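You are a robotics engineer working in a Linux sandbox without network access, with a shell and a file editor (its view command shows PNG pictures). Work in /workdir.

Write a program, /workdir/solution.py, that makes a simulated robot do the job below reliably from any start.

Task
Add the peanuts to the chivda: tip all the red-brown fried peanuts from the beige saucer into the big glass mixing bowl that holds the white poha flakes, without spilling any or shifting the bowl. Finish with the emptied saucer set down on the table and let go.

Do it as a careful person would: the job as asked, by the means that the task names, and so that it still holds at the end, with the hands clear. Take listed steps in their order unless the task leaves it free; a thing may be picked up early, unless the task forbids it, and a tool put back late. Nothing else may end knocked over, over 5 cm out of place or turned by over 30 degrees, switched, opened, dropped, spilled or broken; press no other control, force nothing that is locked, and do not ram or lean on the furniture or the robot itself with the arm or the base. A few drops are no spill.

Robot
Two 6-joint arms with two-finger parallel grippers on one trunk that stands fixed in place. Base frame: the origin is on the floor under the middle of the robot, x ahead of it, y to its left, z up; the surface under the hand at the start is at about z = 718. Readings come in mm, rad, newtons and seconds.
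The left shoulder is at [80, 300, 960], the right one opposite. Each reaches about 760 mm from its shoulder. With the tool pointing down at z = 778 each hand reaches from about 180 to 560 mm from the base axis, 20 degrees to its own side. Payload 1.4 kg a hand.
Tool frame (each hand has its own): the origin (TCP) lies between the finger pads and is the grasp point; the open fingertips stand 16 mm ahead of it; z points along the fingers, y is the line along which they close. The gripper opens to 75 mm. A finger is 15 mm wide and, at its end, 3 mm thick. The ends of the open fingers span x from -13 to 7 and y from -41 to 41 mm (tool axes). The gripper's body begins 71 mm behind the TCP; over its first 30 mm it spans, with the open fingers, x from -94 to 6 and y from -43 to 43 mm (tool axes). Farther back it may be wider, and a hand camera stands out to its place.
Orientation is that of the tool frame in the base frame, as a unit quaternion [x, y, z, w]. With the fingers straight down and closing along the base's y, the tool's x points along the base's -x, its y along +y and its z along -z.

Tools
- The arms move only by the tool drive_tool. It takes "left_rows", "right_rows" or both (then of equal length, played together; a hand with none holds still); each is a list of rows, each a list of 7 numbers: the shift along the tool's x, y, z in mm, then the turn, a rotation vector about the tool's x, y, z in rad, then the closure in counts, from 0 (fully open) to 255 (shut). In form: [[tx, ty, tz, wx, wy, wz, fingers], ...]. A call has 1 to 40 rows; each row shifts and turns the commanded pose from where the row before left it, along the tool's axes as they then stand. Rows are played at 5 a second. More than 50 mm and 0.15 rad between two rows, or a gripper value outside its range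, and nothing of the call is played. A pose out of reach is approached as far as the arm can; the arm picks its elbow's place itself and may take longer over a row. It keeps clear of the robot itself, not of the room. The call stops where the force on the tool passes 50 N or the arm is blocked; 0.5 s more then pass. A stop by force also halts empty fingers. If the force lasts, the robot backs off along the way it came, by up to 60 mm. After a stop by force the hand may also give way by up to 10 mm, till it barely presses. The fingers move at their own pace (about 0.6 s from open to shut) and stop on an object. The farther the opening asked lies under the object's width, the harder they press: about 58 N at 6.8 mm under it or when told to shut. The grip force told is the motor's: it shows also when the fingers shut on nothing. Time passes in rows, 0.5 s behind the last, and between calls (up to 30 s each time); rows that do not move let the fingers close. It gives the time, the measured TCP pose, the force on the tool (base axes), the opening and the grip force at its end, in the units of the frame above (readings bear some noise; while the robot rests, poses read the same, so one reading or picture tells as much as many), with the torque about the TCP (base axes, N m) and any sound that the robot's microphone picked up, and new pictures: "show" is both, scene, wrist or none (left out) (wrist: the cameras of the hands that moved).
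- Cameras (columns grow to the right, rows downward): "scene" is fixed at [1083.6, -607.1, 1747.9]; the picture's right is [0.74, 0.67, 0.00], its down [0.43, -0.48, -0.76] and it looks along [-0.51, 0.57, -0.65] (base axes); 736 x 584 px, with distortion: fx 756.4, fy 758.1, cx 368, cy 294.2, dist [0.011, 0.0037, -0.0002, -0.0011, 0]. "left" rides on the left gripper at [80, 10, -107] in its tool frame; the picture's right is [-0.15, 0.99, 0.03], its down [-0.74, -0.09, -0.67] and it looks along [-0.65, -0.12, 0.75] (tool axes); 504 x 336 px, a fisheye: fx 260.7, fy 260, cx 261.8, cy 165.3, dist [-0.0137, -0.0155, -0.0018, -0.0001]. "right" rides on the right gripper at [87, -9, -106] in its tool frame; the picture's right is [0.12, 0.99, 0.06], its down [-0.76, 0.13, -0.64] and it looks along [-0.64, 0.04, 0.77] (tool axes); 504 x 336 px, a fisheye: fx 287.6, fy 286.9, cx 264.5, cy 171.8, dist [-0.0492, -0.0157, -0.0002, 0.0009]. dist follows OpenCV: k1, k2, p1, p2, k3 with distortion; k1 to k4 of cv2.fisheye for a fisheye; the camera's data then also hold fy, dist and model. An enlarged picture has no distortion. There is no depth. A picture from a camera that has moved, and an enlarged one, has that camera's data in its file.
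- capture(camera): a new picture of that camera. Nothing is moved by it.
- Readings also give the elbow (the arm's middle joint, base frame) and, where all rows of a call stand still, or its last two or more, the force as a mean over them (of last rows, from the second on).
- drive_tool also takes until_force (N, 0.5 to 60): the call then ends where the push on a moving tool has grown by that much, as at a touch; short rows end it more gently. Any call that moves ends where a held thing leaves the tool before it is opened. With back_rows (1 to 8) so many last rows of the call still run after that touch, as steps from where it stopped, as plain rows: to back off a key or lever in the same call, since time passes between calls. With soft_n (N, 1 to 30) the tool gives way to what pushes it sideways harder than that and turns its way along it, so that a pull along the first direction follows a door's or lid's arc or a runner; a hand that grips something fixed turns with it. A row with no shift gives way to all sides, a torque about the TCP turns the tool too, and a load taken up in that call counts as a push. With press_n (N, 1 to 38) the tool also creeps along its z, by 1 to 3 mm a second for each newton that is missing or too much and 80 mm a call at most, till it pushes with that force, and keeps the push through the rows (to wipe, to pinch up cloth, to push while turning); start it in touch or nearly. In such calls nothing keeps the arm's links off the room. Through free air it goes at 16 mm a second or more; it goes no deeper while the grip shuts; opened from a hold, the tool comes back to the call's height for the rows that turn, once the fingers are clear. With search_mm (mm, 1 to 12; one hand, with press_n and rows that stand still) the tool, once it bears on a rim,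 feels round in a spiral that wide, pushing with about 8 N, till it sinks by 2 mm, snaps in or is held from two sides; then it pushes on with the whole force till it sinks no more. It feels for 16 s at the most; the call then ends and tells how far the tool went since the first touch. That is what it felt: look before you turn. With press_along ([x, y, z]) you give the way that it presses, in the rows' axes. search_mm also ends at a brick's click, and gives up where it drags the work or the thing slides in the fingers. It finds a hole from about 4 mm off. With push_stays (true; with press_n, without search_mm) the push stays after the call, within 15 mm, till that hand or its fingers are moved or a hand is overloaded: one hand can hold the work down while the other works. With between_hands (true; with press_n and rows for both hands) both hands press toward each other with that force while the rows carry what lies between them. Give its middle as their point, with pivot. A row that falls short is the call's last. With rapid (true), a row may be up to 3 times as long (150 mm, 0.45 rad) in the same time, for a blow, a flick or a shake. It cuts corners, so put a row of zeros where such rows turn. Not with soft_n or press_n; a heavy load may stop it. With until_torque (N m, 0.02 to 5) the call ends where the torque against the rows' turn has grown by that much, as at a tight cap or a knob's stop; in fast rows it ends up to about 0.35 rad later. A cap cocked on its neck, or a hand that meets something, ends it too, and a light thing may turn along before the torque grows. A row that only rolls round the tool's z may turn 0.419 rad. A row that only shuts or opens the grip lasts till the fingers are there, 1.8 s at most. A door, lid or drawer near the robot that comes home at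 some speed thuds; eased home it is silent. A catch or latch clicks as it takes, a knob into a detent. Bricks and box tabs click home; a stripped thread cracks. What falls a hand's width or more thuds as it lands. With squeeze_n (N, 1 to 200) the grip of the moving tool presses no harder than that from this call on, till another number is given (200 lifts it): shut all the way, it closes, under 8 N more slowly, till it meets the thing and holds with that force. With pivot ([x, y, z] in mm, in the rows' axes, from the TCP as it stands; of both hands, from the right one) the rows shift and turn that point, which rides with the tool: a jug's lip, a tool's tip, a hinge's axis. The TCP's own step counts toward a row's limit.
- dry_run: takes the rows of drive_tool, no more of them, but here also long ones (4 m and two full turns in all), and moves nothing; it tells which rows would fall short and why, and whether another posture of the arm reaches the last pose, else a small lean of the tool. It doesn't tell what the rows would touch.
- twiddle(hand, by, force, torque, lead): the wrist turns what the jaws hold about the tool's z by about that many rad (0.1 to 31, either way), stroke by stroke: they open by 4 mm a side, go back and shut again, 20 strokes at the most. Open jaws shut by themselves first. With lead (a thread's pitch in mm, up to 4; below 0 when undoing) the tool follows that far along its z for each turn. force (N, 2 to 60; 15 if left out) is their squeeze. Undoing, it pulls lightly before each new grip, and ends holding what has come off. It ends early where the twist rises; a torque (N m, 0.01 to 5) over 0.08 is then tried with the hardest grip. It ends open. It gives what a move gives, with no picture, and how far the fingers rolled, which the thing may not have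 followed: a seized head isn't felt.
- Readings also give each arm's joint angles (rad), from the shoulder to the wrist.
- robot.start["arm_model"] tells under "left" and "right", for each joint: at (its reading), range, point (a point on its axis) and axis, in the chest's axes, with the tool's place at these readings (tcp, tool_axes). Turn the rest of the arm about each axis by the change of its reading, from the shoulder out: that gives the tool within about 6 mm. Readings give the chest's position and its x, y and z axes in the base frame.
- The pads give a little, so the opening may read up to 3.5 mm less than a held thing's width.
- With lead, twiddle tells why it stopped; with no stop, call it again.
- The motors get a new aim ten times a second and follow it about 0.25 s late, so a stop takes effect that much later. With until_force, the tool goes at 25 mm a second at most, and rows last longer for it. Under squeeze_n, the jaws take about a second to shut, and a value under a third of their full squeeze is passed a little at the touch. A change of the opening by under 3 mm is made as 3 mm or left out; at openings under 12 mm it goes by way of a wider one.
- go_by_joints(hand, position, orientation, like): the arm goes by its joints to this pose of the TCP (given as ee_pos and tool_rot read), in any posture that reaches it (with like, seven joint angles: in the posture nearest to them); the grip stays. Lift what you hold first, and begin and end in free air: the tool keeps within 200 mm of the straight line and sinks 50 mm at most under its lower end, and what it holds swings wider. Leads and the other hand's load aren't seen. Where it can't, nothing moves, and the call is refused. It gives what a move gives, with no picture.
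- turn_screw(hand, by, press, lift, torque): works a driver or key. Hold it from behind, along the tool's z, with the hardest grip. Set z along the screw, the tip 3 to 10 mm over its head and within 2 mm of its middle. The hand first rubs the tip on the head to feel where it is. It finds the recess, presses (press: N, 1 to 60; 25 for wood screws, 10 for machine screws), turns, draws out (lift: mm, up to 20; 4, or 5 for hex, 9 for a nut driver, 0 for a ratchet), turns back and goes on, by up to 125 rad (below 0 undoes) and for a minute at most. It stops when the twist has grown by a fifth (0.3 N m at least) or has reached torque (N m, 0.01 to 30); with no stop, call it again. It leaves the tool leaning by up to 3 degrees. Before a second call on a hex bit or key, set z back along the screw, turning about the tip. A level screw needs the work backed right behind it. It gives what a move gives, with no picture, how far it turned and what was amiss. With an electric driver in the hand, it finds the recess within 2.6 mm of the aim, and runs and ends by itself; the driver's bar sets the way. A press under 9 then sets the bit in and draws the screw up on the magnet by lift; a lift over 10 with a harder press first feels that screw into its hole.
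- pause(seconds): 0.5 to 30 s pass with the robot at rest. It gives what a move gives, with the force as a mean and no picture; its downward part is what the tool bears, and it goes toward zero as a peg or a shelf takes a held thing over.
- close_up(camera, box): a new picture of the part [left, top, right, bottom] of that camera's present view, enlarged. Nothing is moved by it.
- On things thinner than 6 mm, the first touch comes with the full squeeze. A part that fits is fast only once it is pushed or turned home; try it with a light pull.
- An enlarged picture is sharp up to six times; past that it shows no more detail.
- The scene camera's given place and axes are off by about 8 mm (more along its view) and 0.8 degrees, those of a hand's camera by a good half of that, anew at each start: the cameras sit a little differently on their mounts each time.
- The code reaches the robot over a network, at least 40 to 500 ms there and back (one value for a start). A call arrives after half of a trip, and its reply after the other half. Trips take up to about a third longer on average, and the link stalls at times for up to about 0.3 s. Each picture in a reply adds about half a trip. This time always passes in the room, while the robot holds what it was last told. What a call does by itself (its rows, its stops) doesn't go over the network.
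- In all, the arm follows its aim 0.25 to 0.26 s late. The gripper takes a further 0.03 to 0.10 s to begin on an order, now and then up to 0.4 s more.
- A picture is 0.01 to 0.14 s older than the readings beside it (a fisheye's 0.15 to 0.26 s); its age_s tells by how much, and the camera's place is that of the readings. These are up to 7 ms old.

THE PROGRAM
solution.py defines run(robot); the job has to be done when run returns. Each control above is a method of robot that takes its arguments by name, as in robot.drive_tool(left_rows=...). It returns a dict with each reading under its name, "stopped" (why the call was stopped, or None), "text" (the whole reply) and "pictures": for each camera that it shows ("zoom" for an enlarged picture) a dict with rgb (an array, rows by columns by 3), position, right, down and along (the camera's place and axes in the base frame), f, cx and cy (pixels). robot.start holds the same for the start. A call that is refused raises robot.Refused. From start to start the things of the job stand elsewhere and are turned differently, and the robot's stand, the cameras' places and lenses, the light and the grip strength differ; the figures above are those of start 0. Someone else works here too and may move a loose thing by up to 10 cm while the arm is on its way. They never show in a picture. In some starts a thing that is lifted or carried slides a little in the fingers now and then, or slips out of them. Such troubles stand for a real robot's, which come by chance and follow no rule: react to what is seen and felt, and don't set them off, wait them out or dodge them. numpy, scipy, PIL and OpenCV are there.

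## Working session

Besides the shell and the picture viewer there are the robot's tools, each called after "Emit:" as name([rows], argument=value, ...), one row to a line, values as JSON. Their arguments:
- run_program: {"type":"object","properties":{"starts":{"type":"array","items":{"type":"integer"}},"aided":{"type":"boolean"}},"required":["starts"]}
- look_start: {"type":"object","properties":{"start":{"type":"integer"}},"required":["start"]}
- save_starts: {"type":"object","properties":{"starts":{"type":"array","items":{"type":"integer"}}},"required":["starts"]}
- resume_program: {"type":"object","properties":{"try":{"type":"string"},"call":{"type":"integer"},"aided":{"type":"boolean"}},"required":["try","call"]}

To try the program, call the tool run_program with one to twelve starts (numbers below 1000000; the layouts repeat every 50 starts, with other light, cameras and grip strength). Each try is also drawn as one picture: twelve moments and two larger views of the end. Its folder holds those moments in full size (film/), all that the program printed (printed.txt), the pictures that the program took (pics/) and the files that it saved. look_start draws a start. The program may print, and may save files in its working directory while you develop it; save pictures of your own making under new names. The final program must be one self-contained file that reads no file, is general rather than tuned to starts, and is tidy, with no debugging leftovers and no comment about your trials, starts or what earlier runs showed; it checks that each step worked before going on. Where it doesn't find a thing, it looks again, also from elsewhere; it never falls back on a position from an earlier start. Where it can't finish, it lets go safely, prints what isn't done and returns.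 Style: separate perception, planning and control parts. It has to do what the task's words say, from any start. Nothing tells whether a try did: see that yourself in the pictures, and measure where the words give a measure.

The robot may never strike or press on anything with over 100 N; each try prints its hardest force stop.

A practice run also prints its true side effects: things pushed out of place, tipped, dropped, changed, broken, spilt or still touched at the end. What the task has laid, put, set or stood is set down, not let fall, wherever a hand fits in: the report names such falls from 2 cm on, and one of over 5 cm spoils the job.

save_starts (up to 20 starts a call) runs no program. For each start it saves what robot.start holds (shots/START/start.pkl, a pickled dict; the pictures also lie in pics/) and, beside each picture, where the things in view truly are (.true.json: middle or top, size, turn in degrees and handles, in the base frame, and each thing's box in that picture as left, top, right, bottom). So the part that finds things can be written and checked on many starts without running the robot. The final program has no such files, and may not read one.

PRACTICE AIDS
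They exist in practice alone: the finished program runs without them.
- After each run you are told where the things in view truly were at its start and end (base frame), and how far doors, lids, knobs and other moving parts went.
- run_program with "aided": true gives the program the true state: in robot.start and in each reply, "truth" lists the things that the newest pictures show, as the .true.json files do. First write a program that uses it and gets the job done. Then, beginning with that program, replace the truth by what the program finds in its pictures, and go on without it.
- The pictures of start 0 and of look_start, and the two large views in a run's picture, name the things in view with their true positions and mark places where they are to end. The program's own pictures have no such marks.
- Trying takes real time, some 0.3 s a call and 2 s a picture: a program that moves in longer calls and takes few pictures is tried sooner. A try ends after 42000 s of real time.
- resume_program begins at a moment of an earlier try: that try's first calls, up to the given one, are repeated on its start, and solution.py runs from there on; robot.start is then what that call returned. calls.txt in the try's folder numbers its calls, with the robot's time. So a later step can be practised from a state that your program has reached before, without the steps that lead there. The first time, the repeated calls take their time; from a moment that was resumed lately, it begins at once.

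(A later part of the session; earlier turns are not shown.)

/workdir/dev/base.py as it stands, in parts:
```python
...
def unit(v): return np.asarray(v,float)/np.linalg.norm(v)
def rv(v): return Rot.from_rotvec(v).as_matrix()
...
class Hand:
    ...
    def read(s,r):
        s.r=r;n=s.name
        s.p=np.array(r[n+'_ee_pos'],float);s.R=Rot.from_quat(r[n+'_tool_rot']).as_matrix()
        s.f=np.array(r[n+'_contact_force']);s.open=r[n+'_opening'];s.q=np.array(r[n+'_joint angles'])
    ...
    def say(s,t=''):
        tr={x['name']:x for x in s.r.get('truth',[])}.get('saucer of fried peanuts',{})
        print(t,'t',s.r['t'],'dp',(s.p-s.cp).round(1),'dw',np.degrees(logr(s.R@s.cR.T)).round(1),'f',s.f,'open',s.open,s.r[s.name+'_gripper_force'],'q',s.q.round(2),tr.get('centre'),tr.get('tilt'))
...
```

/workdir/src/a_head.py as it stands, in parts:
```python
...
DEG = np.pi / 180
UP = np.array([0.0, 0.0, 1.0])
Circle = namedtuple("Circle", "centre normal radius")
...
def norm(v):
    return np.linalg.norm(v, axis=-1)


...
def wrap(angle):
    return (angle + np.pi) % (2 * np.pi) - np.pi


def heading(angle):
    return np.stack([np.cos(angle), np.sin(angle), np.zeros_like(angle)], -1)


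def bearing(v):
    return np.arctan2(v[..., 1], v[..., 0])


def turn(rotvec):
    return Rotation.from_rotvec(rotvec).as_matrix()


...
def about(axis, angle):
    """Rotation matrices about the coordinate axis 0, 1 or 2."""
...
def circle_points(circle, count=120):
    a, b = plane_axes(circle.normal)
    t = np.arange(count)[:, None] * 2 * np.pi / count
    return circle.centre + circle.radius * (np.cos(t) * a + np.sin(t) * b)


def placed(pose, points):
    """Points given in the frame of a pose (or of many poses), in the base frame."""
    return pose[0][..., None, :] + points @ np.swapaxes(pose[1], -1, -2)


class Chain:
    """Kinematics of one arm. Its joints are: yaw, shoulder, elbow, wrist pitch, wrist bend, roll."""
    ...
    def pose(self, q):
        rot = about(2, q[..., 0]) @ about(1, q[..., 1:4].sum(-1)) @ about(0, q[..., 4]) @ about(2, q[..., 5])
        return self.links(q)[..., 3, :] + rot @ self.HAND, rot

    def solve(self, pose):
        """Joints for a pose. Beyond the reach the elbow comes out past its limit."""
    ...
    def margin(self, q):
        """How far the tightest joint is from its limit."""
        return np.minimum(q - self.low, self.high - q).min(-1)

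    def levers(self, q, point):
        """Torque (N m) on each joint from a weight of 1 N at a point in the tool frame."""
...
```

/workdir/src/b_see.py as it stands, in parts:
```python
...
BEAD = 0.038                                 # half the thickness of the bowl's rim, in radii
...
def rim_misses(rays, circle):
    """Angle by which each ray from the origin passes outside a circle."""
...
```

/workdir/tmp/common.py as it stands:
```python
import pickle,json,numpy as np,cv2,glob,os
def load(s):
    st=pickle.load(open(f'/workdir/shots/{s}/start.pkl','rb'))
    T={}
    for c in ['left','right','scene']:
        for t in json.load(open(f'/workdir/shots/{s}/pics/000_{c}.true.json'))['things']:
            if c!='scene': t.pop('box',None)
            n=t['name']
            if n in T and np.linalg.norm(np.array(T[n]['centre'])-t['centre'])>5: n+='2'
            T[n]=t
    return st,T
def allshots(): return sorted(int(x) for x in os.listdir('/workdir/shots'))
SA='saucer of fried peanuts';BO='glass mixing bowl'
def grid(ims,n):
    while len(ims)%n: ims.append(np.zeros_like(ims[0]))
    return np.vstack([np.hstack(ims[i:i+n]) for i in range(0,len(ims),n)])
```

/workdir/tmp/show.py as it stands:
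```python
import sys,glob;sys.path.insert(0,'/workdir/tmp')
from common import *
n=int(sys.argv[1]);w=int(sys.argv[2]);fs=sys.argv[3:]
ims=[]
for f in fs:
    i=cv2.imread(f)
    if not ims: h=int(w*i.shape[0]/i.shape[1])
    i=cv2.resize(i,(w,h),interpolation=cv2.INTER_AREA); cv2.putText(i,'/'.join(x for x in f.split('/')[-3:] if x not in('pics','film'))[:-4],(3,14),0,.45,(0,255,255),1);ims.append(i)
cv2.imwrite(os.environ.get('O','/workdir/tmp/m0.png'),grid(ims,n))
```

View /workdir/tmp/m0.png

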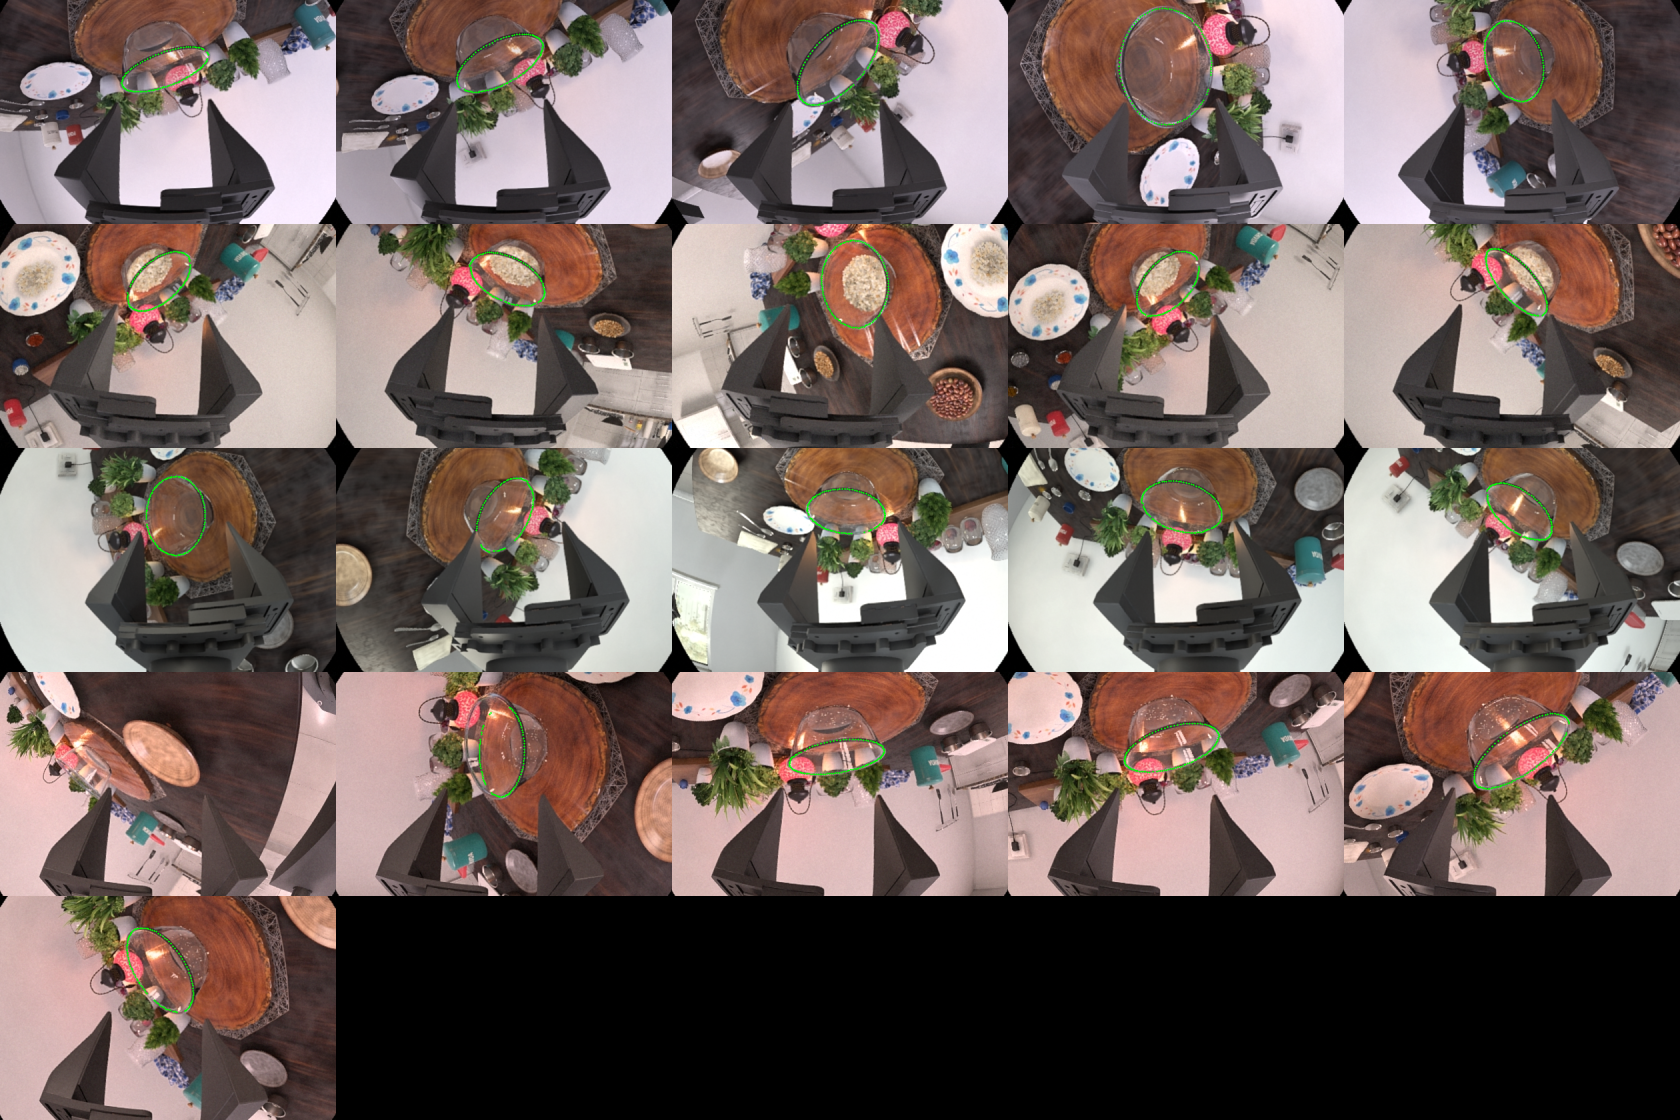

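```bash
cd /workdir/tmp; cat > a6.py <<'E'
import sys,time
for f in('a_head','b_see'):exec(open(f'/workdir/src/{f}.py').read())
from common import *
np.set_printoptions(suppress=True,linewidth=250,precision=1)
D=pickle.load(open('cal.pkl','rb'))
G=dict(off=[.04]*6,cam=[4]*3+[.008]*3,flex=[.03]*6,base=[6]*3+[.015]*3,gain=[.02]*6,sin=[.02]*12,sin2=[.01]*12,back=[.01]*6,tool=[4]*3+[.02]*3)
for s,(d,true,obs) in D.items():
    ch=Chain.__new__(Chain);ch.__dict__=d
    LV=np.array([ch.levers(o[1],np.array([-44,0,-110.])) for o in obs]);Q=np.array([o[1] for o in obs]);QC=np.array([o[5] for o in obs])
    print(s)
    for names in ['base','base flex','base back','base gain','sin','base flex back','base flex back sin','base flex back sin sin2 tool']:
        ks=['off','cam']+names.split();sg=np.concatenate([G[k] for k in ks])
        def un(x):
            X={k:np.zeros(len(G[k])) for k in G};i=0
            for k in ks: X[k]=(x*sg)[i:i+len(G[k])];i+=len(G[k])
            return X
        def res(x,split=False):
            X=un(x);out=[]
            P,RR=ch.pose(Q+X['off']+X['flex']*LV+X['gain']*Q+X['back']*np.tanh((Q-QC)/.003)+X['sin'][:6]*np.sin(Q)+X['sin'][6:]*np.cos(Q)+X['sin2'][:6]*np.sin(2*Q)+X['sin2'][6:]*np.cos(2*Q))
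            B=turn(X['base'][3:]);P=(P-ch.base)@B.T+ch.base+X['base'][:3];RR=B@RR;M=turn(X['cam'][3:]+X['tool'][3:])
            for (kind,q,rays,mp,mR,qc),p,R in zip(obs,P,RR):
                cp=p+R@(mp+X['cam'][:3]);cR=R@M@mR
                t=Circle(*true[kind]);c=Circle((t.centre-cp)@cR,UP@cR,t.radius)
                out.append(rim_misses(rays[::4],c)*norm(c.centre))
            return out if split else np.r_[np.concatenate(out)/3,x]
        x=least_squares(res,np.zeros(len(sg)),max_nfev=6).x;X=un(x)
        print(' ',names,'rms',np.sqrt(np.mean(np.concatenate(res(x,True))**2)).round(2),*([f"{k}{X[k]/np.where(np.array(G[k])>1,1,DEG)}" for k in ks] if names=='base flex back' else []))
    # tracking error of the motors
    dq=Q-QC;sgn=np.sign(np.diff(QC,axis=0))
    print('  friction',[np.linalg.lstsq(np.c_[-sgn[:,j],LV[1:,j]],dq[1:,j]/DEG,rcond=1e-3)[0].round(2).tolist() for j in range(6)],(dq.std(0)/DEG).round(2).tolist())
E
python3 a6.py
```

```text
11
  base rms 1.1
  base flex rms 1.07
  base back rms 0.96
  base gain rms 1.04
  sin rms 0.98
  base flex back rms 0.92 off[-0.8  0.4  0.2  2.3 -2.4  1.1] cam[ 4.   2.1 -0.9  0.4 -0.  -0. ] base[ 9.  -1.1  0.4  0.4 -1.1 -0.1] flex[-0.   1.7 -1.   0.5 -0.  -0. ] back[ 0.1  0.  -0.   0.  -0.1  0. ]
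  base flex back sin rms 0.7
  base flex back sin sin2 tool rms 0.65
  friction [[0.15, 0.0], [0.76, -0.1], [0.49, 0.46], [0.53, -0.77], [0.36, 2.83], [0.15, 0.0]] [0.16, 0.83, 0.81, 0.7, 0.38, 0.23]
20
  base rms 1.99
  base flex rms 1.93
  base back rms 1.51
  base gain rms 1.85
  sin rms 1.82
  base flex back rms 1.44 off[-0.6  0.2 -0.9 -2.5 -2.3  0.7] cam[ 2.7  3.9 -2.6  0.3 -0.5 -0.1] base[-10.4  -0.8   1.1  -0.2  -0.2  -0.1] flex[-0.  -0.1  2.8 -2.3  2.2 -0. ] back[ 0.5 -0.   0.  -0.   0.3 -0.2]
  base flex back sin rms 1.01
  base flex back sin sin2 tool rms 0.96
  friction [[0.17, 0.0], [0.49, -0.36], [0.54, 1.42], [0.37, -5.29], [0.29, 3.51], [0.3, -0.0]] [0.2, 0.59, 0.67, 0.46, 0.4, 0.32]
0
  base rms 0.97
  base flex rms 0.87
  base back rms 0.8
  base gain rms 0.83
  sin rms 0.82
  base flex back rms 0.77 off[-0.4 -0.9  0.4 -0.2 -1.7 -1.2] cam[ 2.6  0.1 -6.4  0.1 -0.3 -0. ] base[ 0.4 -0.2 -1.   0.  -0.  -0.1] flex[-0.   1.2 -0.7  1.5 -0.  -0. ] back[ 0.1 -0.   0.   0.1 -0.1  0.2]
  base flex back sin rms 0.7
  base flex back sin sin2 tool rms 0.65
  friction [[0.2, 0.0], [0.49, 0.29], [0.26, -0.53], [0.13, 2.44], [0.38, 3.7], [0.25, -0.0]] [0.22, 0.55, 0.36, 0.28, 0.45, 0.29]
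39
  base rms 2.88
  base flex rms 2.85
  base back rms 2.51
  base gain rms 2.77
  sin rms 3.0
  base flex back rms 2.48 off[-0.8  1.2 -0.1  3.9 -2.6 -4.2] cam[ 4.7  3.2  0.4  0.2 -0.3 -0.3] base[11.7  2.  -6.8 -0.6 -1.7 -0.1] flex[-0.   1.  -2.2  1.  -0.4 -0. ] back[ 0.2  0.1 -0.2 -0.3 -0.1 -0. ]
  base flex back sin rms 2.32
  base flex back sin sin2 tool rms 2.28
  friction [[0.23, 0.0], [0.64, -0.41], [0.59, 0.81], [0.55, 0.03], [0.4, 1.98], [0.35, 0.0]] [0.26, 0.76, 0.91, 0.76, 0.46, 0.4]
```

```bash
cd /workdir; cat > src/d_plan.py <<'E'
# ======================================================================================
# Planning
# ======================================================================================

WALL = 47 * DEG     # slope of the saucer's wall
BITE = 1.5          # how far past the saucer's edge the TCP goes

# Balls (x, y, z, radius) in the tool frame that cover the fingers, gripper, wrist and camera.
HAND_BALLS = np.array([
    [-3, 0, 8, 11], [-12, 0, -18, 20], [-16, 0, -48, 26], [-48, 0, -55, 24], [-78, 0, -70, 22],
    [-6, 34, -84, 17], [-6, -34, -84, 17], [-82, 34, -84, 17], [-82, -34, -84, 17], [-6, 0, -84, 17],
    [-44, 30, -84, 20], [-44, -30, -84, 20], [-44, 0, -125, 34], [-44, 0, -166, 45],
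    [20, 0, -130, 10], [55, 0, -123, 10], [92, 0, -116, 26]], float)

# The tipping motion: tilt of the saucer, height of its lip over the bowl's rim, how far the lip stays
# short of the bowl's middle along the pouring direction, and how much it matters that it is there.
TILTS = np.arange(0, 130, 10) * DEG
LIP_HEIGHT = np.interp(TILTS / DEG, [0, 20, 40, 60, 80], [62, 38, 20, 8, 4])
LIP_BACK = np.interp(TILTS / DEG, [0, 20, 40, 60, 120], [-30, -10, 10, 16, 5])
LIP_WEIGHT = np.interp(TILTS / DEG, [0, 20, 50], [0.02, 0.1, 1.0])

Hold = namedtuple("Hold", "side centre rot")           # the saucer's pose in the tool frame
Pour = namedtuple("Pour", "cost lip headings shorts")
Grip = namedtuple("Grip", "cost heading")


def usual_hold(side, radius):
    """The saucer pinched by its wall, with the camera to the left (side 1) or right (side -1).

    The saucer's frame lies in the middle of its rim, with x away from the fingers and z up.
    """
    z = np.array([np.cos(WALL), 0, -np.sin(WALL)])
    x = np.array([0.0, side, 0])
    rot = np.array([x, np.cross(z, x), z])
    return Hold(side, rot @ [radius, 0, 0] - [0, 0, BITE], rot)


def tool_pose(hold, centre, rot):
    """The tool pose that puts a held saucer at this centre and rotation."""
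    tool = rot @ hold.rot.T
    return centre - tool @ hold.centre, tool


def backed_off(pose, back, rise=0.0):
    return pose[0] - back * pose[1][..., 2] + rise * UP, pose[1]


def bowl_gap(points, bowl):
    """Distance of points from the bowl's wall and from the board under it."""
    flat = np.stack([norm((points - bowl.centre)[..., :2]) - bowl.radius, points[..., 2] - bowl.centre[2]], -1)
    wall = np.array([-0.2, -0.8]) * bowl.radius
    along = np.clip(flat @ wall / (wall @ wall), 0, 1)
    return np.minimum(norm(flat - along[..., None] * wall) - BEAD * bowl.radius, flat[..., 1] + bowl.radius)


def saucer_shell(radius):
    """Points on the saucer's outside, in its own frame."""
    return np.concatenate([circle_points(Circle(-depth * radius * UP, UP, share * radius), 24)
                           for share, depth in ((1, 0), (0.84, 0.19), (0.66, 0.38))])


def shortfall(value, wanted, scale):
    return (np.maximum(wanted - value, 0) / scale) ** 2


def strain(chain, q):
    """Cost of postures near the joints' limits or near a stretched elbow."""
    return shortfall(chain.margin(q), 0.2, 0.05) + shortfall(q[..., 2] - chain.KINK, 0.45, 0.2)


def pour_poses(hold, radius, bowl, lip, stage, headings, shorts):
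    """Saucer poses (centre, rotation) at stages of the tipping, which may lie between those of TILTS."""
    tilt, height, back = (np.interp(stage, np.arange(len(TILTS)), table) for table in (TILTS, LIP_HEIGHT, LIP_BACK))
    pouring = headings + hold.side * lip
    tipped = about(2, pouring) @ about(1, tilt)
    aim = bowl.centre + shorts + height[..., None] * UP - back[..., None] * heading(pouring)
    return aim - radius * tipped[..., 0], tipped @ about(2, -hold.side * lip)


def plan_pour(chain, hold, radius, bowl):
    """The best way to tip the saucer sideways over the bowl.

    It chooses the place of the lip on the saucer's rim and, for each tilt, the saucer's heading and
    how far short of the bowl's middle it stays where the arm's reach asks for that.
    """
    outward = bearing(bowl.centre - chain.base)
    headings, shorts = (a.ravel() for a in np.meshgrid(outward + hold.side * np.arange(-50, 95, 5) * DEG,
                                                       np.array([0.0, 6, 12, 18, 24, 32, 42, 55, 70])))
    offsets = -shorts[:, None] * heading(outward)
    change = ((headings[:, None] - headings) / (20 * DEG)) ** 2 + ((shorts[:, None] - shorts) / 25) ** 2
    stages = np.arange(len(TILTS))[:, None]
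    plans = []
    for lip in np.array([85, 95, 105, 115]) * DEG:
        saucer = pour_poses(hold, radius, bowl, lip, stages, headings, offsets)
        tool = tool_pose(hold, *saucer)
        balls = placed(tool, HAND_BALLS[:, :3])
        hand_gap = (bowl_gap(balls, bowl) - HAND_BALLS[:, 3]).min(-1)
        saucer_gap = bowl_gap(placed(saucer, saucer_shell(radius)), bowl).min(-1)
        sideways = abs((balls - bowl.centre) @ heading(outward + np.pi / 2)).max(-1)
        cost = (strain(chain, chain.solve(tool)) + shortfall(hand_gap, 25, 6) + shortfall(saucer_gap, 16, 4)
                + LIP_WEIGHT[:, None] * (shorts / 14) ** 2 + shortfall(-sideways, -130, 30))
        total, parents = cost[0], []
        for row in cost[1:]:
            options = total + change
            parents.append(options.argmin(1))
            total = options.min(1) + row
        path = [total.argmin()]
        for parent in parents[::-1]:
            path.insert(0, parent[path[0]])
        plans.append(Pour(total.min() + ((lip - 105 * DEG) / (20 * DEG)) ** 2, lip, headings[path], offsets[path]))
    return min(plans, key=lambda plan: plan.cost)


def pour_path(pour, hold, radius, bowl, stages):
    """Tool poses at the given stages of a planned pour."""
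    index = np.arange(len(TILTS))
    shorts = np.stack([np.interp(stages, index, column) for column in pour.shorts.T], -1)
    return tool_pose(hold, *pour_poses(hold, radius, bowl, pour.lip, stages, np.interp(stages, index, pour.headings), shorts))


def trunk_gap(chain, q):
    """Distance of the hand from the arm's own foot and upper arm, and from the beam that they stand on."""
    balls = placed(chain.pose(q), HAND_BALLS[:, :3])
    beam = norm(np.maximum(abs(balls - [30, 0, chain.base[2] - 110]) - [100, abs(chain.base[1]) + 100, 45], 0))
    links = chain.links(q)
    foot, upper = links[..., :1, :] - 40 * UP, links[..., 1:2, :] - links[..., :1, :] + 40 * UP
    along = np.clip(np.sum((balls - foot) * upper, -1) / np.sum(upper ** 2, -1), 0, 1)
    own = norm(balls - foot - along[..., None] * upper) - 45
    return (np.minimum(beam, own) - HAND_BALLS[:, 3]).min(-1)


def plan_grip(chain, hold, saucer):
    """The best heading from which to pinch the saucer's wall."""
    swing = np.arange(-40, 135, 5) * DEG
    headings = bearing(saucer.centre - chain.base) + hold.side * swing
    grip = tool_pose(hold, saucer.centre, about(2, headings))
    cost = ((swing - 15 * DEG) / (40 * DEG)) ** 2
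    for back, rise in ((0, 0), (30, 0), (55, 15), (0, 80)):
        q = chain.solve(backed_off(grip, back, rise))
        cost = cost + strain(chain, q) + shortfall(trunk_gap(chain, q), 50, 10)
    return Grip(cost.min(), headings[cost.argmin()])


E
cat > tmp/p1.py <<'E'
import sys,time
for f in('a_head','b_see','d_plan'):exec(open(f'/workdir/src/{f}.py').read())
from common import *
np.set_printoptions(suppress=True,linewidth=250,precision=1)
for s in range(50):
    st,T=load(s);t0=time.time()
    S=Circle(np.r_[T[SA]['centre'][:2],T[SA]['foot_top_z'][1]-1.5],UP,T[SA]['size'][0]/2);B=Circle(np.r_[T[BO]['centre'][:2],T[BO]['foot_top_z'][1]-3],UP,T[BO]['size'][0]/2*.965)
    o=[]
    for n in('left','right'):
        ch=Chain(n,st)
        for side in(1,-1):
            h=usual_hold(side,S.radius);p=plan_pour(ch,h,S.radius,B);g=plan_grip(ch,h,S);o.append((p.cost+g.cost,n,side,ch,h,p,g))
    o.sort(key=lambda x:x[0]);c,n,side,ch,h,p,g=o[0]
    tool=pour_path(p,h,S.radius,B,np.arange(13.));q=ch.solve(tool);balls=placed(tool,HAND_BALLS[:,:3])
    bd=T['round wooden board'];k=S.radius/69;R=about(2,(bd['yaw']+94)*DEG);pl=[]
    sh=placed((tool[0]+tool[1]@h.centre,tool[1]@h.rot),saucer_shell(S.radius))
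    for off,r,ht in[((93,-212),67,186),((171,-148),50,156),((204,-41),55,198),((128,147),43,156)]:
        c0=np.array(bd['centre'])+R@np.r_[off,0]*k;top=T[SA]['foot_top_z'][0]+ht*k
        d=lambda P:np.hypot(np.maximum(norm((P-c0)[...,:2])-r*k,0),np.maximum(P[...,2]-top,0))
        pl.append(min((d(balls)-HAND_BALLS[:,3]).min(),d(sh).min()))
    print(s,n[0],side,'cost %.0f+%.0f (%.0f)'%(p.cost,g.cost,o[1][0]),'lip %.0f'%(p.lip/DEG),'sw %.0f'%(side*wrap(g.heading-bearing(S.centre-ch.base))/DEG),'hd',(side*(p.headings-bearing(B.centre-ch.base))/DEG)[::4].round().astype(int),'sh',norm(p.shorts)[[0,4,6,9,12]].astype(int),'m %.2f'%ch.margin(q).min(),'gap %.0f %.0f pl %.0f'%((bowl_gap(balls,B)-HAND_BALLS[:,3]).min(),bowl_gap(sh,B).min(),min(pl)))
print(time.time()-t0)
E
cd tmp; python3 p1.py
```

```text
0 r 1 cost 51+0 (51) lip 85 sw 15 hd [-5  5 30 30] sh [55 55 32  0  0] m 0.21 gap 7 14 pl 53
1 l -1 cost 18+0 (19) lip 85 sw 15 hd [ 0 10 40 75] sh [0 0 0 0 0] m 0.00 gap 23 28 pl 60
2 l -1 cost 15+0 (15) lip 85 sw 15 hd [ 5 15 50 90] sh [0 0 0 0 0] m 0.10 gap 10 27 pl 24
3 r 1 cost 10+0 (10) lip 85 sw 15 hd [-5  0  0 15] sh [0 0 0 0 0] m 0.18 gap 8 27 pl 13
4 l -1 cost 6+0 (6) lip 85 sw 15 hd [ 0 10 40 80] sh [0 0 0 0 0] m 0.12 gap 22 28 pl 52
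5 l -1 cost 52+0 (52) lip 85 sw 15 hd [ 5  5  5 -5] sh [ 0  0  0  0 12] m -0.02 gap 3 26 pl 32
6 l 1 cost 28+0 (28) lip 95 sw 15 hd [-15   0   5   5] sh [42 24  0  0  0] m 0.21 gap 2 22 pl 27
7 r 1 cost 9+0 (11) lip 85 sw 25 hd [ 0  0  0 10] sh [0 0 0 0 0] m 0.20 gap 9 27 pl 49
8 r 1 cost 11+0 (16) lip 85 sw 40 hd [-5  0 10 15] sh [11 11  0  0  0] m 0.28 gap 9 24 pl 10
9 l -1 cost 11+0 (11) lip 85 sw 15 hd [-10   0  15  15] sh [24 24  6  0  0] m 0.23 gap 19 20 pl 62
10 l 1 cost 31+0 (31) lip 95 sw 15 hd [-10   0   5   5] sh [55 31  6  0  0] m 0.25 gap 3 19 pl 65
11 l 1 cost 13+0 (13) lip 85 sw 15 hd [-10   0  15  15] sh [23 32 11  0  0] m 0.31 gap 25 18 pl 70
12 r 1 cost 28+1 (29) lip 85 sw 50 hd [ 5 15 50 90] sh [0 0 0 0 0] m -0.00 gap 9 27 pl -15
13 r 1 cost 36+0 (47) lip 85 sw 30 hd [-10   5  25  25] sh [42 42 24  0  0] m 0.24 gap 5 15 pl 33
14 l -1 cost 8+0 (8) lip 85 sw 25 hd [ 0 10 50 85] sh [0 0 0 0 0] m 0.10 gap 20 28 pl 37
15 l -1 cost 26+0 (27) lip 85 sw 25 hd [ 5 15 50 90] sh [0 0 0 0 0] m -0.00 gap 11 27 pl 31
16 r 1 cost 68+0 (96) lip 85 sw 40 hd [ 5 15 55 90] sh [0 0 0 0 0] m -0.16 gap 6 26 pl 6
17 l -1 cost 7+0 (7) lip 85 sw 15 hd [-10   0  15  15] sh [18 18  6  0  0] m 0.20 gap 23 23 pl 73
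18 l -1 cost 5+0 (6) lip 85 sw 20 hd [ 0 10 45 80] sh [0 0 0 0 0] m 0.13 gap 22 28 pl 53
19 l -1 cost 21+0 (21) lip 85 sw 15 hd [ 5  5  5 -5] sh [0 0 0 0 6] m 0.08 gap 8 27 pl 27
20 r 1 cost 16+0 (19) lip 85 sw 15 hd [ 5 15 50 90] sh [0 0 0 0 0] m 0.07 gap 11 27 pl -17
21 r 1 cost 18+0 (21) lip 85 sw 30 hd [ 0  0 10 15] sh [12  6  0  0  0] m 0.30 gap 3 24 pl 45
22 r 1 cost 19+1 (32) lip 85 sw 45 hd [-10   0  15  15] sh [24 24  6  0  0] m 0.28 gap 6 19 pl 21
23 r 1 cost 5+0 (8) lip 85 sw 25 hd [-5  0 10 15] sh [18 11  0  0  0] m 0.24 gap 21 24 pl 23
24 l 1 cost 8+0 (8) lip 85 sw 15 hd [ 0 10 40 75] sh [0 0 0 0 0] m 0.08 gap 24 28 pl 57
25 r 1 cost 8+0 (10) lip 85 sw 25 hd [5 5 5 5] sh [0 0 0 0 0] m 0.18 gap 11 27 pl 40
26 l -1 cost 2+0 (2) lip 85 sw 15 hd [ 0  0  5 15] sh [6 0 0 0 0] m 0.20 gap 21 28 pl 46
27 l -1 cost 23+0 (23) lip 85 sw 15 hd [-10   0  20  20] sh [42 42 18  0  0] m 0.27 gap 19 16 pl 49
28 l -1 cost 24+0 (25) lip 85 sw 15 hd [-10   0  15  15] sh [42 42 18  0  0] m 0.19 gap 24 16 pl 80
29 l -1 cost 12+0 (13) lip 85 sw 20 hd [ 0  0  0 10] sh [0 0 0 0 0] m 0.20 gap 6 26 pl 46
30 r 1 cost 12+0 (32) lip 85 sw 40 hd [ 0  0  0 15] sh [0 0 0 0 0] m 0.18 gap 6 26 pl 31
31 r 1 cost 26+2 (36) lip 85 sw 65 hd [5 5 5 0] sh [0 0 0 0 0] m 0.02 gap 8 27 pl 0Traceback (most recent call last):
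  File "/workdir/tmp/p1.py", line 15, in <module>
    bd=T['round wooden board'];k=S.radius/69;R=about(2,(bd['yaw']+94)*DEG);pl=[]
       ~^^^^^^^^^^^^^^^^^^^^^^
KeyError: 'round wooden board'
```

```bash
cd /workdir; cut -c1-60 runs/006_start23/calls.txt | tail -12; cat > dev/e4.py <<'E'
def run(robot):
    h=Hand(robot,'left')
    ct=np.array([-5,51.5,53.]);nt=unit([-.02,.688,-.725])
    def zoom(): robot.close_up(camera='left',box=[190,10,430,250])
    robot.pause(seconds=3);zoom()
    n=h.R@nt;ax=unit(np.cross(UP,n));lip=h.p+h.R@ct+74*np.cross(ax,n)
    for k in range(8):
        Q=rv(ax*np.radians(6))
        h.path([(lip+Q@(h.cp-lip)+3*UP,Q@h.cR)],turn=.025,hold=4);h.say();lip=lip+3*UP;zoom()
E
cat dev/base.py dev/e4.py > solution.py
```

```text
19 37.9 s close_up
20 40.5 s drive_tool
21 43.0 s drive_tool
22 43.3 s close_up
23 45.8 s drive_tool
24 48.4 s drive_tool
25 51.0 s drive_tool
26 51.2 s close_up
27 58.2 s drive_tool
28 59.8 s drive_tool
29 61.7 s drive_tool
30 63.6 s drive_tool
```

Emit:
resume_program(try="006_start23", call=25, aided=true)

```text
start 23: the program ran to its end; ended at 75 s after 18 calls; force stops 0; side effects: none; picture: runs/008_start23/film.png
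truly, at the start (base frame, mm): saucer of fried peanuts middle [332.0, -46.0, 840.0], turned 147.0 degrees; glass mixing bowl middle [688.0, 68.0, 897.0], turned 97.0 degrees; saucer of chana dal middle [583.0, 417.0, 837.0], turned -55.0 degrees; teaspoon middle [554.0, -448.0, 833.0], turned -1.0 degrees; spoon middle [605.0, -386.0, 834.0], turned 2.0 degrees; flowered plate middle [631.0, -187.0, 838.0], turned -64.0 degrees; steel snack bowl middle [505.0, 544.0, 848.0], turned -79.0 degrees; napkin middle [575.0, -579.0, 827.0], its own corners [[473.0, -470.0, 826.0], [472.0, -477.0, 827.0], [480.0, -475.0, 828.0], [484.0, -472.0, 830.0]], 26% lying open; salt cup middle [735.0, -333.0, 837.0], turned -90.0 degrees; round wooden board middle [687.0, 97.0, 839.0], turned -92.0 degrees; steel snack bowl middle [696.0, 522.0, 848.0], turned -94.0 degrees; openwork place mat middle [710.0, 99.0, 826.0], turned -92.0 degrees; chilli cup middle [793.0, -273.0, 837.0], turned -109.0 degrees; artificial fir tree middle [818.0, 259.0, 917.0], turned -92.0 degrees; artificial spider plant middle [796.0, -125.0, 927.0], turned -92.0 degrees
truly, at the end (base frame, mm): saucer of fried peanuts middle [692.0, 34.0, 904.0], turned -135.0 degrees; glass mixing bowl middle [687.0, 65.0, 897.0], turned 96.0 degrees; round wooden board middle [687.0, 97.0, 839.0], turned -92.0 degrees; openwork place mat middle [710.0, 99.0, 826.0], turned -92.0 degrees; artificial fir tree middle [818.0, 259.0, 917.0], turned -92.0 degrees; artificial spider plant middle [796.0, -125.0, 927.0], turned -92.0 degrees; mosaic lantern middle [908.0, 62.0, 932.0], turned -92.0 degrees; artificial boxwood plant middle [903.0, 191.0, 904.0], turned -92.0 degrees; artificial parsley plant middle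 [877.0, -53.0, 910.0], turned -92.0 degrees; teaspoon middle [554.0, -448.0, 833.0], turned -1.0 degrees; napkin middle [575.0, -579.0, 827.0], its own corners [[473.0, -470.0, 826.0], [472.0, -477.0, 827.0], [480.0, -475.0, 828.0], [484.0, -472.0, 830.0]], 26% lying open; flowered plate middle [631.0, -187.0, 838.0], turned -64.0 degrees; saucer of chana dal middle [583.0, 417.0, 837.0], turned -55.0 degrees; spoon middle [605.0, -386.0, 834.0], turned 2.0 degrees; tiny artificial herb plant middle [998.0, 22.0, 896.0], turned -92.0 degrees; plastic rosebud middle [1004.0, 126.0, 876.0], turned 158.0 degrees
 t 57.4 dp [ 0.6 -0.  20.5] dw [-0.3 -4.1  0.1] f [-0.7 -0.4  2.5] open 74.9 0.0 q [ 0.16  0.62  0.    1.78 -1.09  0.81  0.25] [691.0, 33.0, 905.0] 34
 t 60.1 dp [ 0.2 -0.3 17.6] dw [-0.2 -4.  -0.2] f [-1.3 -0.6  1.9] open 74.9 0.0 q [ 0.14  0.68  0.    1.78 -1.25  0.81  0.4 ] [691.0, 33.0, 905.0] 34
 t 62.8 dp [-0.4 -0.4 14.9] dw [-0.  -3.4 -0.2] f [-3.1 -0.5  1.2] open 74.9 0.1 q [ 0.13  0.73  0.    1.78 -1.39  0.83  0.54] [691.0, 33.0, 905.0] 34
 t 65.5 dp [-0.7 -2.2 15.5] dw [ 0.2 -3.5 -0.1] f [-4.  -0.7  1.6] open 74.9 0.1 q [ 0.12  0.79  0.    1.77 -1.52  0.86  0.67] [692.0, 34.0, 904.0] 34
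 t 68.2 dp [ 3.3 -5.1 19.7] dw [ 3.6 -2.9  0.1] f [-3.5  0.2  1.3] open 74.9 0.1 q [ 0.11  0.81  0.    1.74 -1.53  0.89  0.72] [692.0, 34.0, 904.0] 34
 t 69.7 dp [ 4.1 -9.7 23.1] dw [ 8.7 -3.2  0.2] f [-1.6 -1.   0.1] open 74.9 0.1 q [ 0.11  0.81  0.    1.74 -1.53  0.89  0.74] [692.0, 34.0, 904.0] 34
 t 72.4 dp [  6.2 -13.3  29.9] dw [12.2 -2.6  0.1] f [-4.   0.2  1.2] open 74.9 0.0 q [ 0.11  0.81  0.    1.72 -1.53  0.92  0.79] [692.0, 34.0, 904.0] 34
 t 75.1 dp [  9.7 -16.4  33.4] dw [16.2 -2.2  0.3] f [-4.1  0.   1.9] open 74.9 0.0 q [ 0.11  0.83  0.    1.7  -1.53  0.94  0.83] [692.0, 34.0, 904.0] 34
```

```bash
cd /workdir; d=$(ls -d runs/* | tail -1); python3 tmp/show.py 5 340 $(ls $d/pics/*zoom.png | tail -9)
```

```text
(no output)
```

View /workdir/tmp/m0.png

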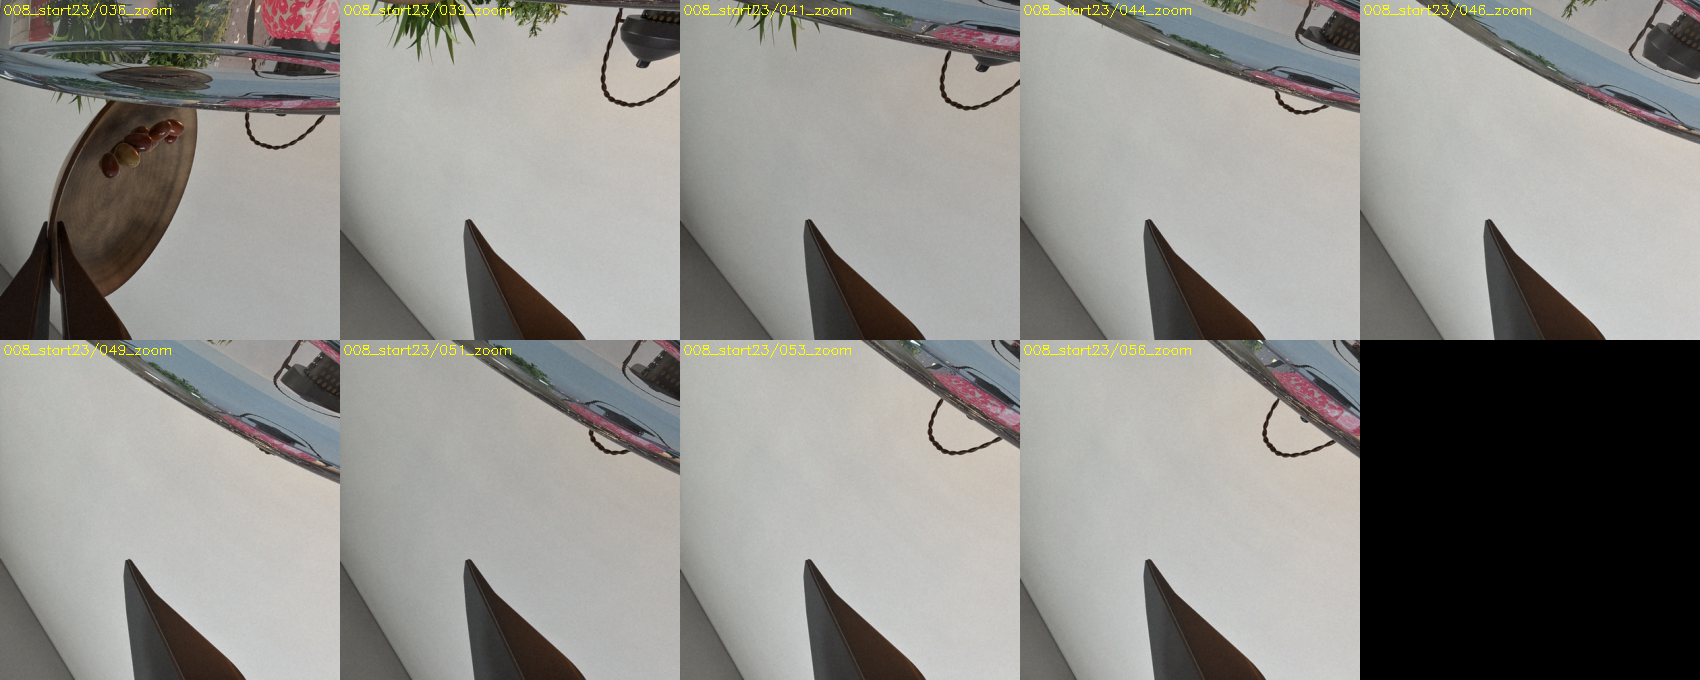

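```bash
cd /workdir; cat > dev/e4.py <<'E'
def run(robot):
    h=Hand(robot,'left');h.grip=255
    ct=np.array([-5,51.5,53.]);nt=unit([-.02,.688,-.725])
    def zoom(): robot.close_up(camera='left',box=[190,10,430,250])
    n=h.R@nt;ax=unit(np.cross(UP,n));lip=h.p+h.R@ct+74*np.cross(ax,n)
    for k in range(8):
        Q=rv(UP*np.radians(6))@rv(ax*np.radians(4.5));ax=Q@ax
        h.path([(lip+Q@(h.cp-lip)+6*UP,Q@h.cR)],turn=.03,hold=4);h.say();lip=lip+6*UP;zoom()
E
cat dev/base.py dev/e4.py > solution.py
```

```text
(no output)
```

Emit:
resume_program(try="006_start23", call=25, aided=true)

```text
start 23: the program ran to its end; ended at 73 s after 16 calls; force stops 0; side effects: peanut plate tipped; peanut plate is still touched; picture: runs/009_start23/film.png
truly, at the start (base frame, mm): saucer of fried peanuts middle [332.0, -46.0, 840.0], turned 147.0 degrees; glass mixing bowl middle [688.0, 68.0, 897.0], turned 97.0 degrees; saucer of chana dal middle [583.0, 417.0, 837.0], turned -55.0 degrees; teaspoon middle [554.0, -448.0, 833.0], turned -1.0 degrees; spoon middle [605.0, -386.0, 834.0], turned 2.0 degrees; flowered plate middle [631.0, -187.0, 838.0], turned -64.0 degrees; steel snack bowl middle [505.0, 544.0, 848.0], turned -79.0 degrees; napkin middle [575.0, -579.0, 827.0], its own corners [[473.0, -470.0, 826.0], [472.0, -477.0, 827.0], [480.0, -475.0, 828.0], [484.0, -472.0, 830.0]], 26% lying open; salt cup middle [735.0, -333.0, 837.0], turned -90.0 degrees; round wooden board middle [687.0, 97.0, 839.0], turned -92.0 degrees; steel snack bowl middle [696.0, 522.0, 848.0], turned -94.0 degrees; openwork place mat middle [710.0, 99.0, 826.0], turned -92.0 degrees; chilli cup middle [793.0, -273.0, 837.0], turned -109.0 degrees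; artificial fir tree middle [818.0, 259.0, 917.0], turned -92.0 degrees; artificial spider plant middle [796.0, -125.0, 927.0], turned -92.0 degrees
truly, at the end (base frame, mm): saucer of fried peanuts middle [663.0, 93.0, 1053.0], turned -148.0 degrees; glass mixing bowl middle [688.0, 68.0, 897.0], turned 97.0 degrees; round wooden board middle [687.0, 97.0, 839.0], turned -92.0 degrees; openwork place mat middle [710.0, 99.0, 826.0], turned -92.0 degrees; artificial spider plant middle [796.0, -125.0, 927.0], turned -92.0 degrees; flowered plate middle [631.0, -187.0, 838.0], turned -64.0 degrees; artificial parsley plant middle [877.0, -53.0, 910.0], turned -92.0 degrees; artificial fir tree middle [818.0, 259.0, 917.0], turned -92.0 degrees; teaspoon middle [554.0, -448.0, 833.0], turned -1.0 degrees; mosaic lantern middle [908.0, 62.0, 932.0], turned -92.0 degrees; napkin middle [575.0, -579.0, 827.0], its own corners [[473.0, -470.0, 826.0], [472.0, -477.0, 827.0], [480.0, -475.0, 828.0], [484.0, -472.0, 830.0]], 26% lying open; artificial boxwood plant middle [903.0, 191.0, 904.0], turned -92.0 degrees; spoon middle [605.0, -386.0, 834.0], turned 2.0 degrees; saucer of chana dal middle [583.0, 417.0, 837.0], turned -55.0 degrees; tiny artificial herb plant middle [998.0, 22.0, 896.0], turned -92.0 degrees; chilli cup middle [793.0, -273.0, 837.0], turned -109.0 degrees
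 t 53.5 dp [  1.9   3.2 -10.5] dw [ 0.5  0.9 -0. ] f [ 3.5  0.4 -0.8] open 4.0 57.2 q [ 0.2   0.59  0.    1.85 -1.    0.95  0.19] [680.0, 70.0, 1012.0] 97
 t 56.2 dp [  2.4   2.1 -15.6] dw [ 0.9  1.3 -0.1] f [ 3.9 -1.  -2.3] open 4.0 57.1 q [ 0.24  0.59  0.    1.91 -1.1   1.1   0.24] [680.0, 74.0, 1011.0] 101
 t 58.9 dp [  3.5   1.4 -14.6] dw [ 1.2  1.1 -0. ] f [ 3.4 -0.3 -3.1] open 4.0 57.1 q [ 0.29  0.59  0.    1.96 -1.19  1.26  0.28] [678.0, 79.0, 1018.0] 105
 t 61.6 dp [ 3.8  1.2 -8.2] dw [1.1 0.4 0.3] f [ 2.6 -0.9 -0.8] open 4.0 57.0 q [ 0.34  0.59  0.    1.99 -1.28  1.43  0.3 ] [675.0, 84.0, 1030.0] 109
 t 64.3 dp [ 3.4  2.3 -1.5] dw [ 0.9 -0.4 -0.1] f [-0.5  0.3  1.2] open 4.0 57.3 q [ 0.39  0.6   0.    2.   -1.38  1.59  0.31] [671.0, 89.0, 1043.0] 114
 t 67.0 dp [ 2.   1.9 -7. ] dw [1.2 0.4 0.2] f [-3.5  1.8  0.7] open 4.0 56.8 q [ 0.45  0.65  0.    2.   -1.46  1.77  0.3 ] [665.0, 92.0, 1040.0] 118
 t 69.8 dp [ 5.6  2.9 -1.8] dw [ 2.5  1.7 -2.1] f [-3.5  2.8  0.8] open 4.0 56.8 q [ 0.48  0.66  0.    1.96 -1.48  1.87  0.29] [664.0, 92.0, 1048.0] 121
 t 72.4 dp [7.9 6.3 1.2] dw [ 4.4  4.2 -5.4] f [-3.5  1.9  0.5] open 4.0 57.0 q [ 0.51  0.67  0.    1.93 -1.49  1.94  0.27] [663.0, 93.0, 1053.0] 122
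```

```bash
cd /workdir; d=$(ls -d runs/* | tail -1); python3 tmp/show.py 8 220 $(ls $d/pics/*zoom.png | tail -8)
```

```text
(no output)
```

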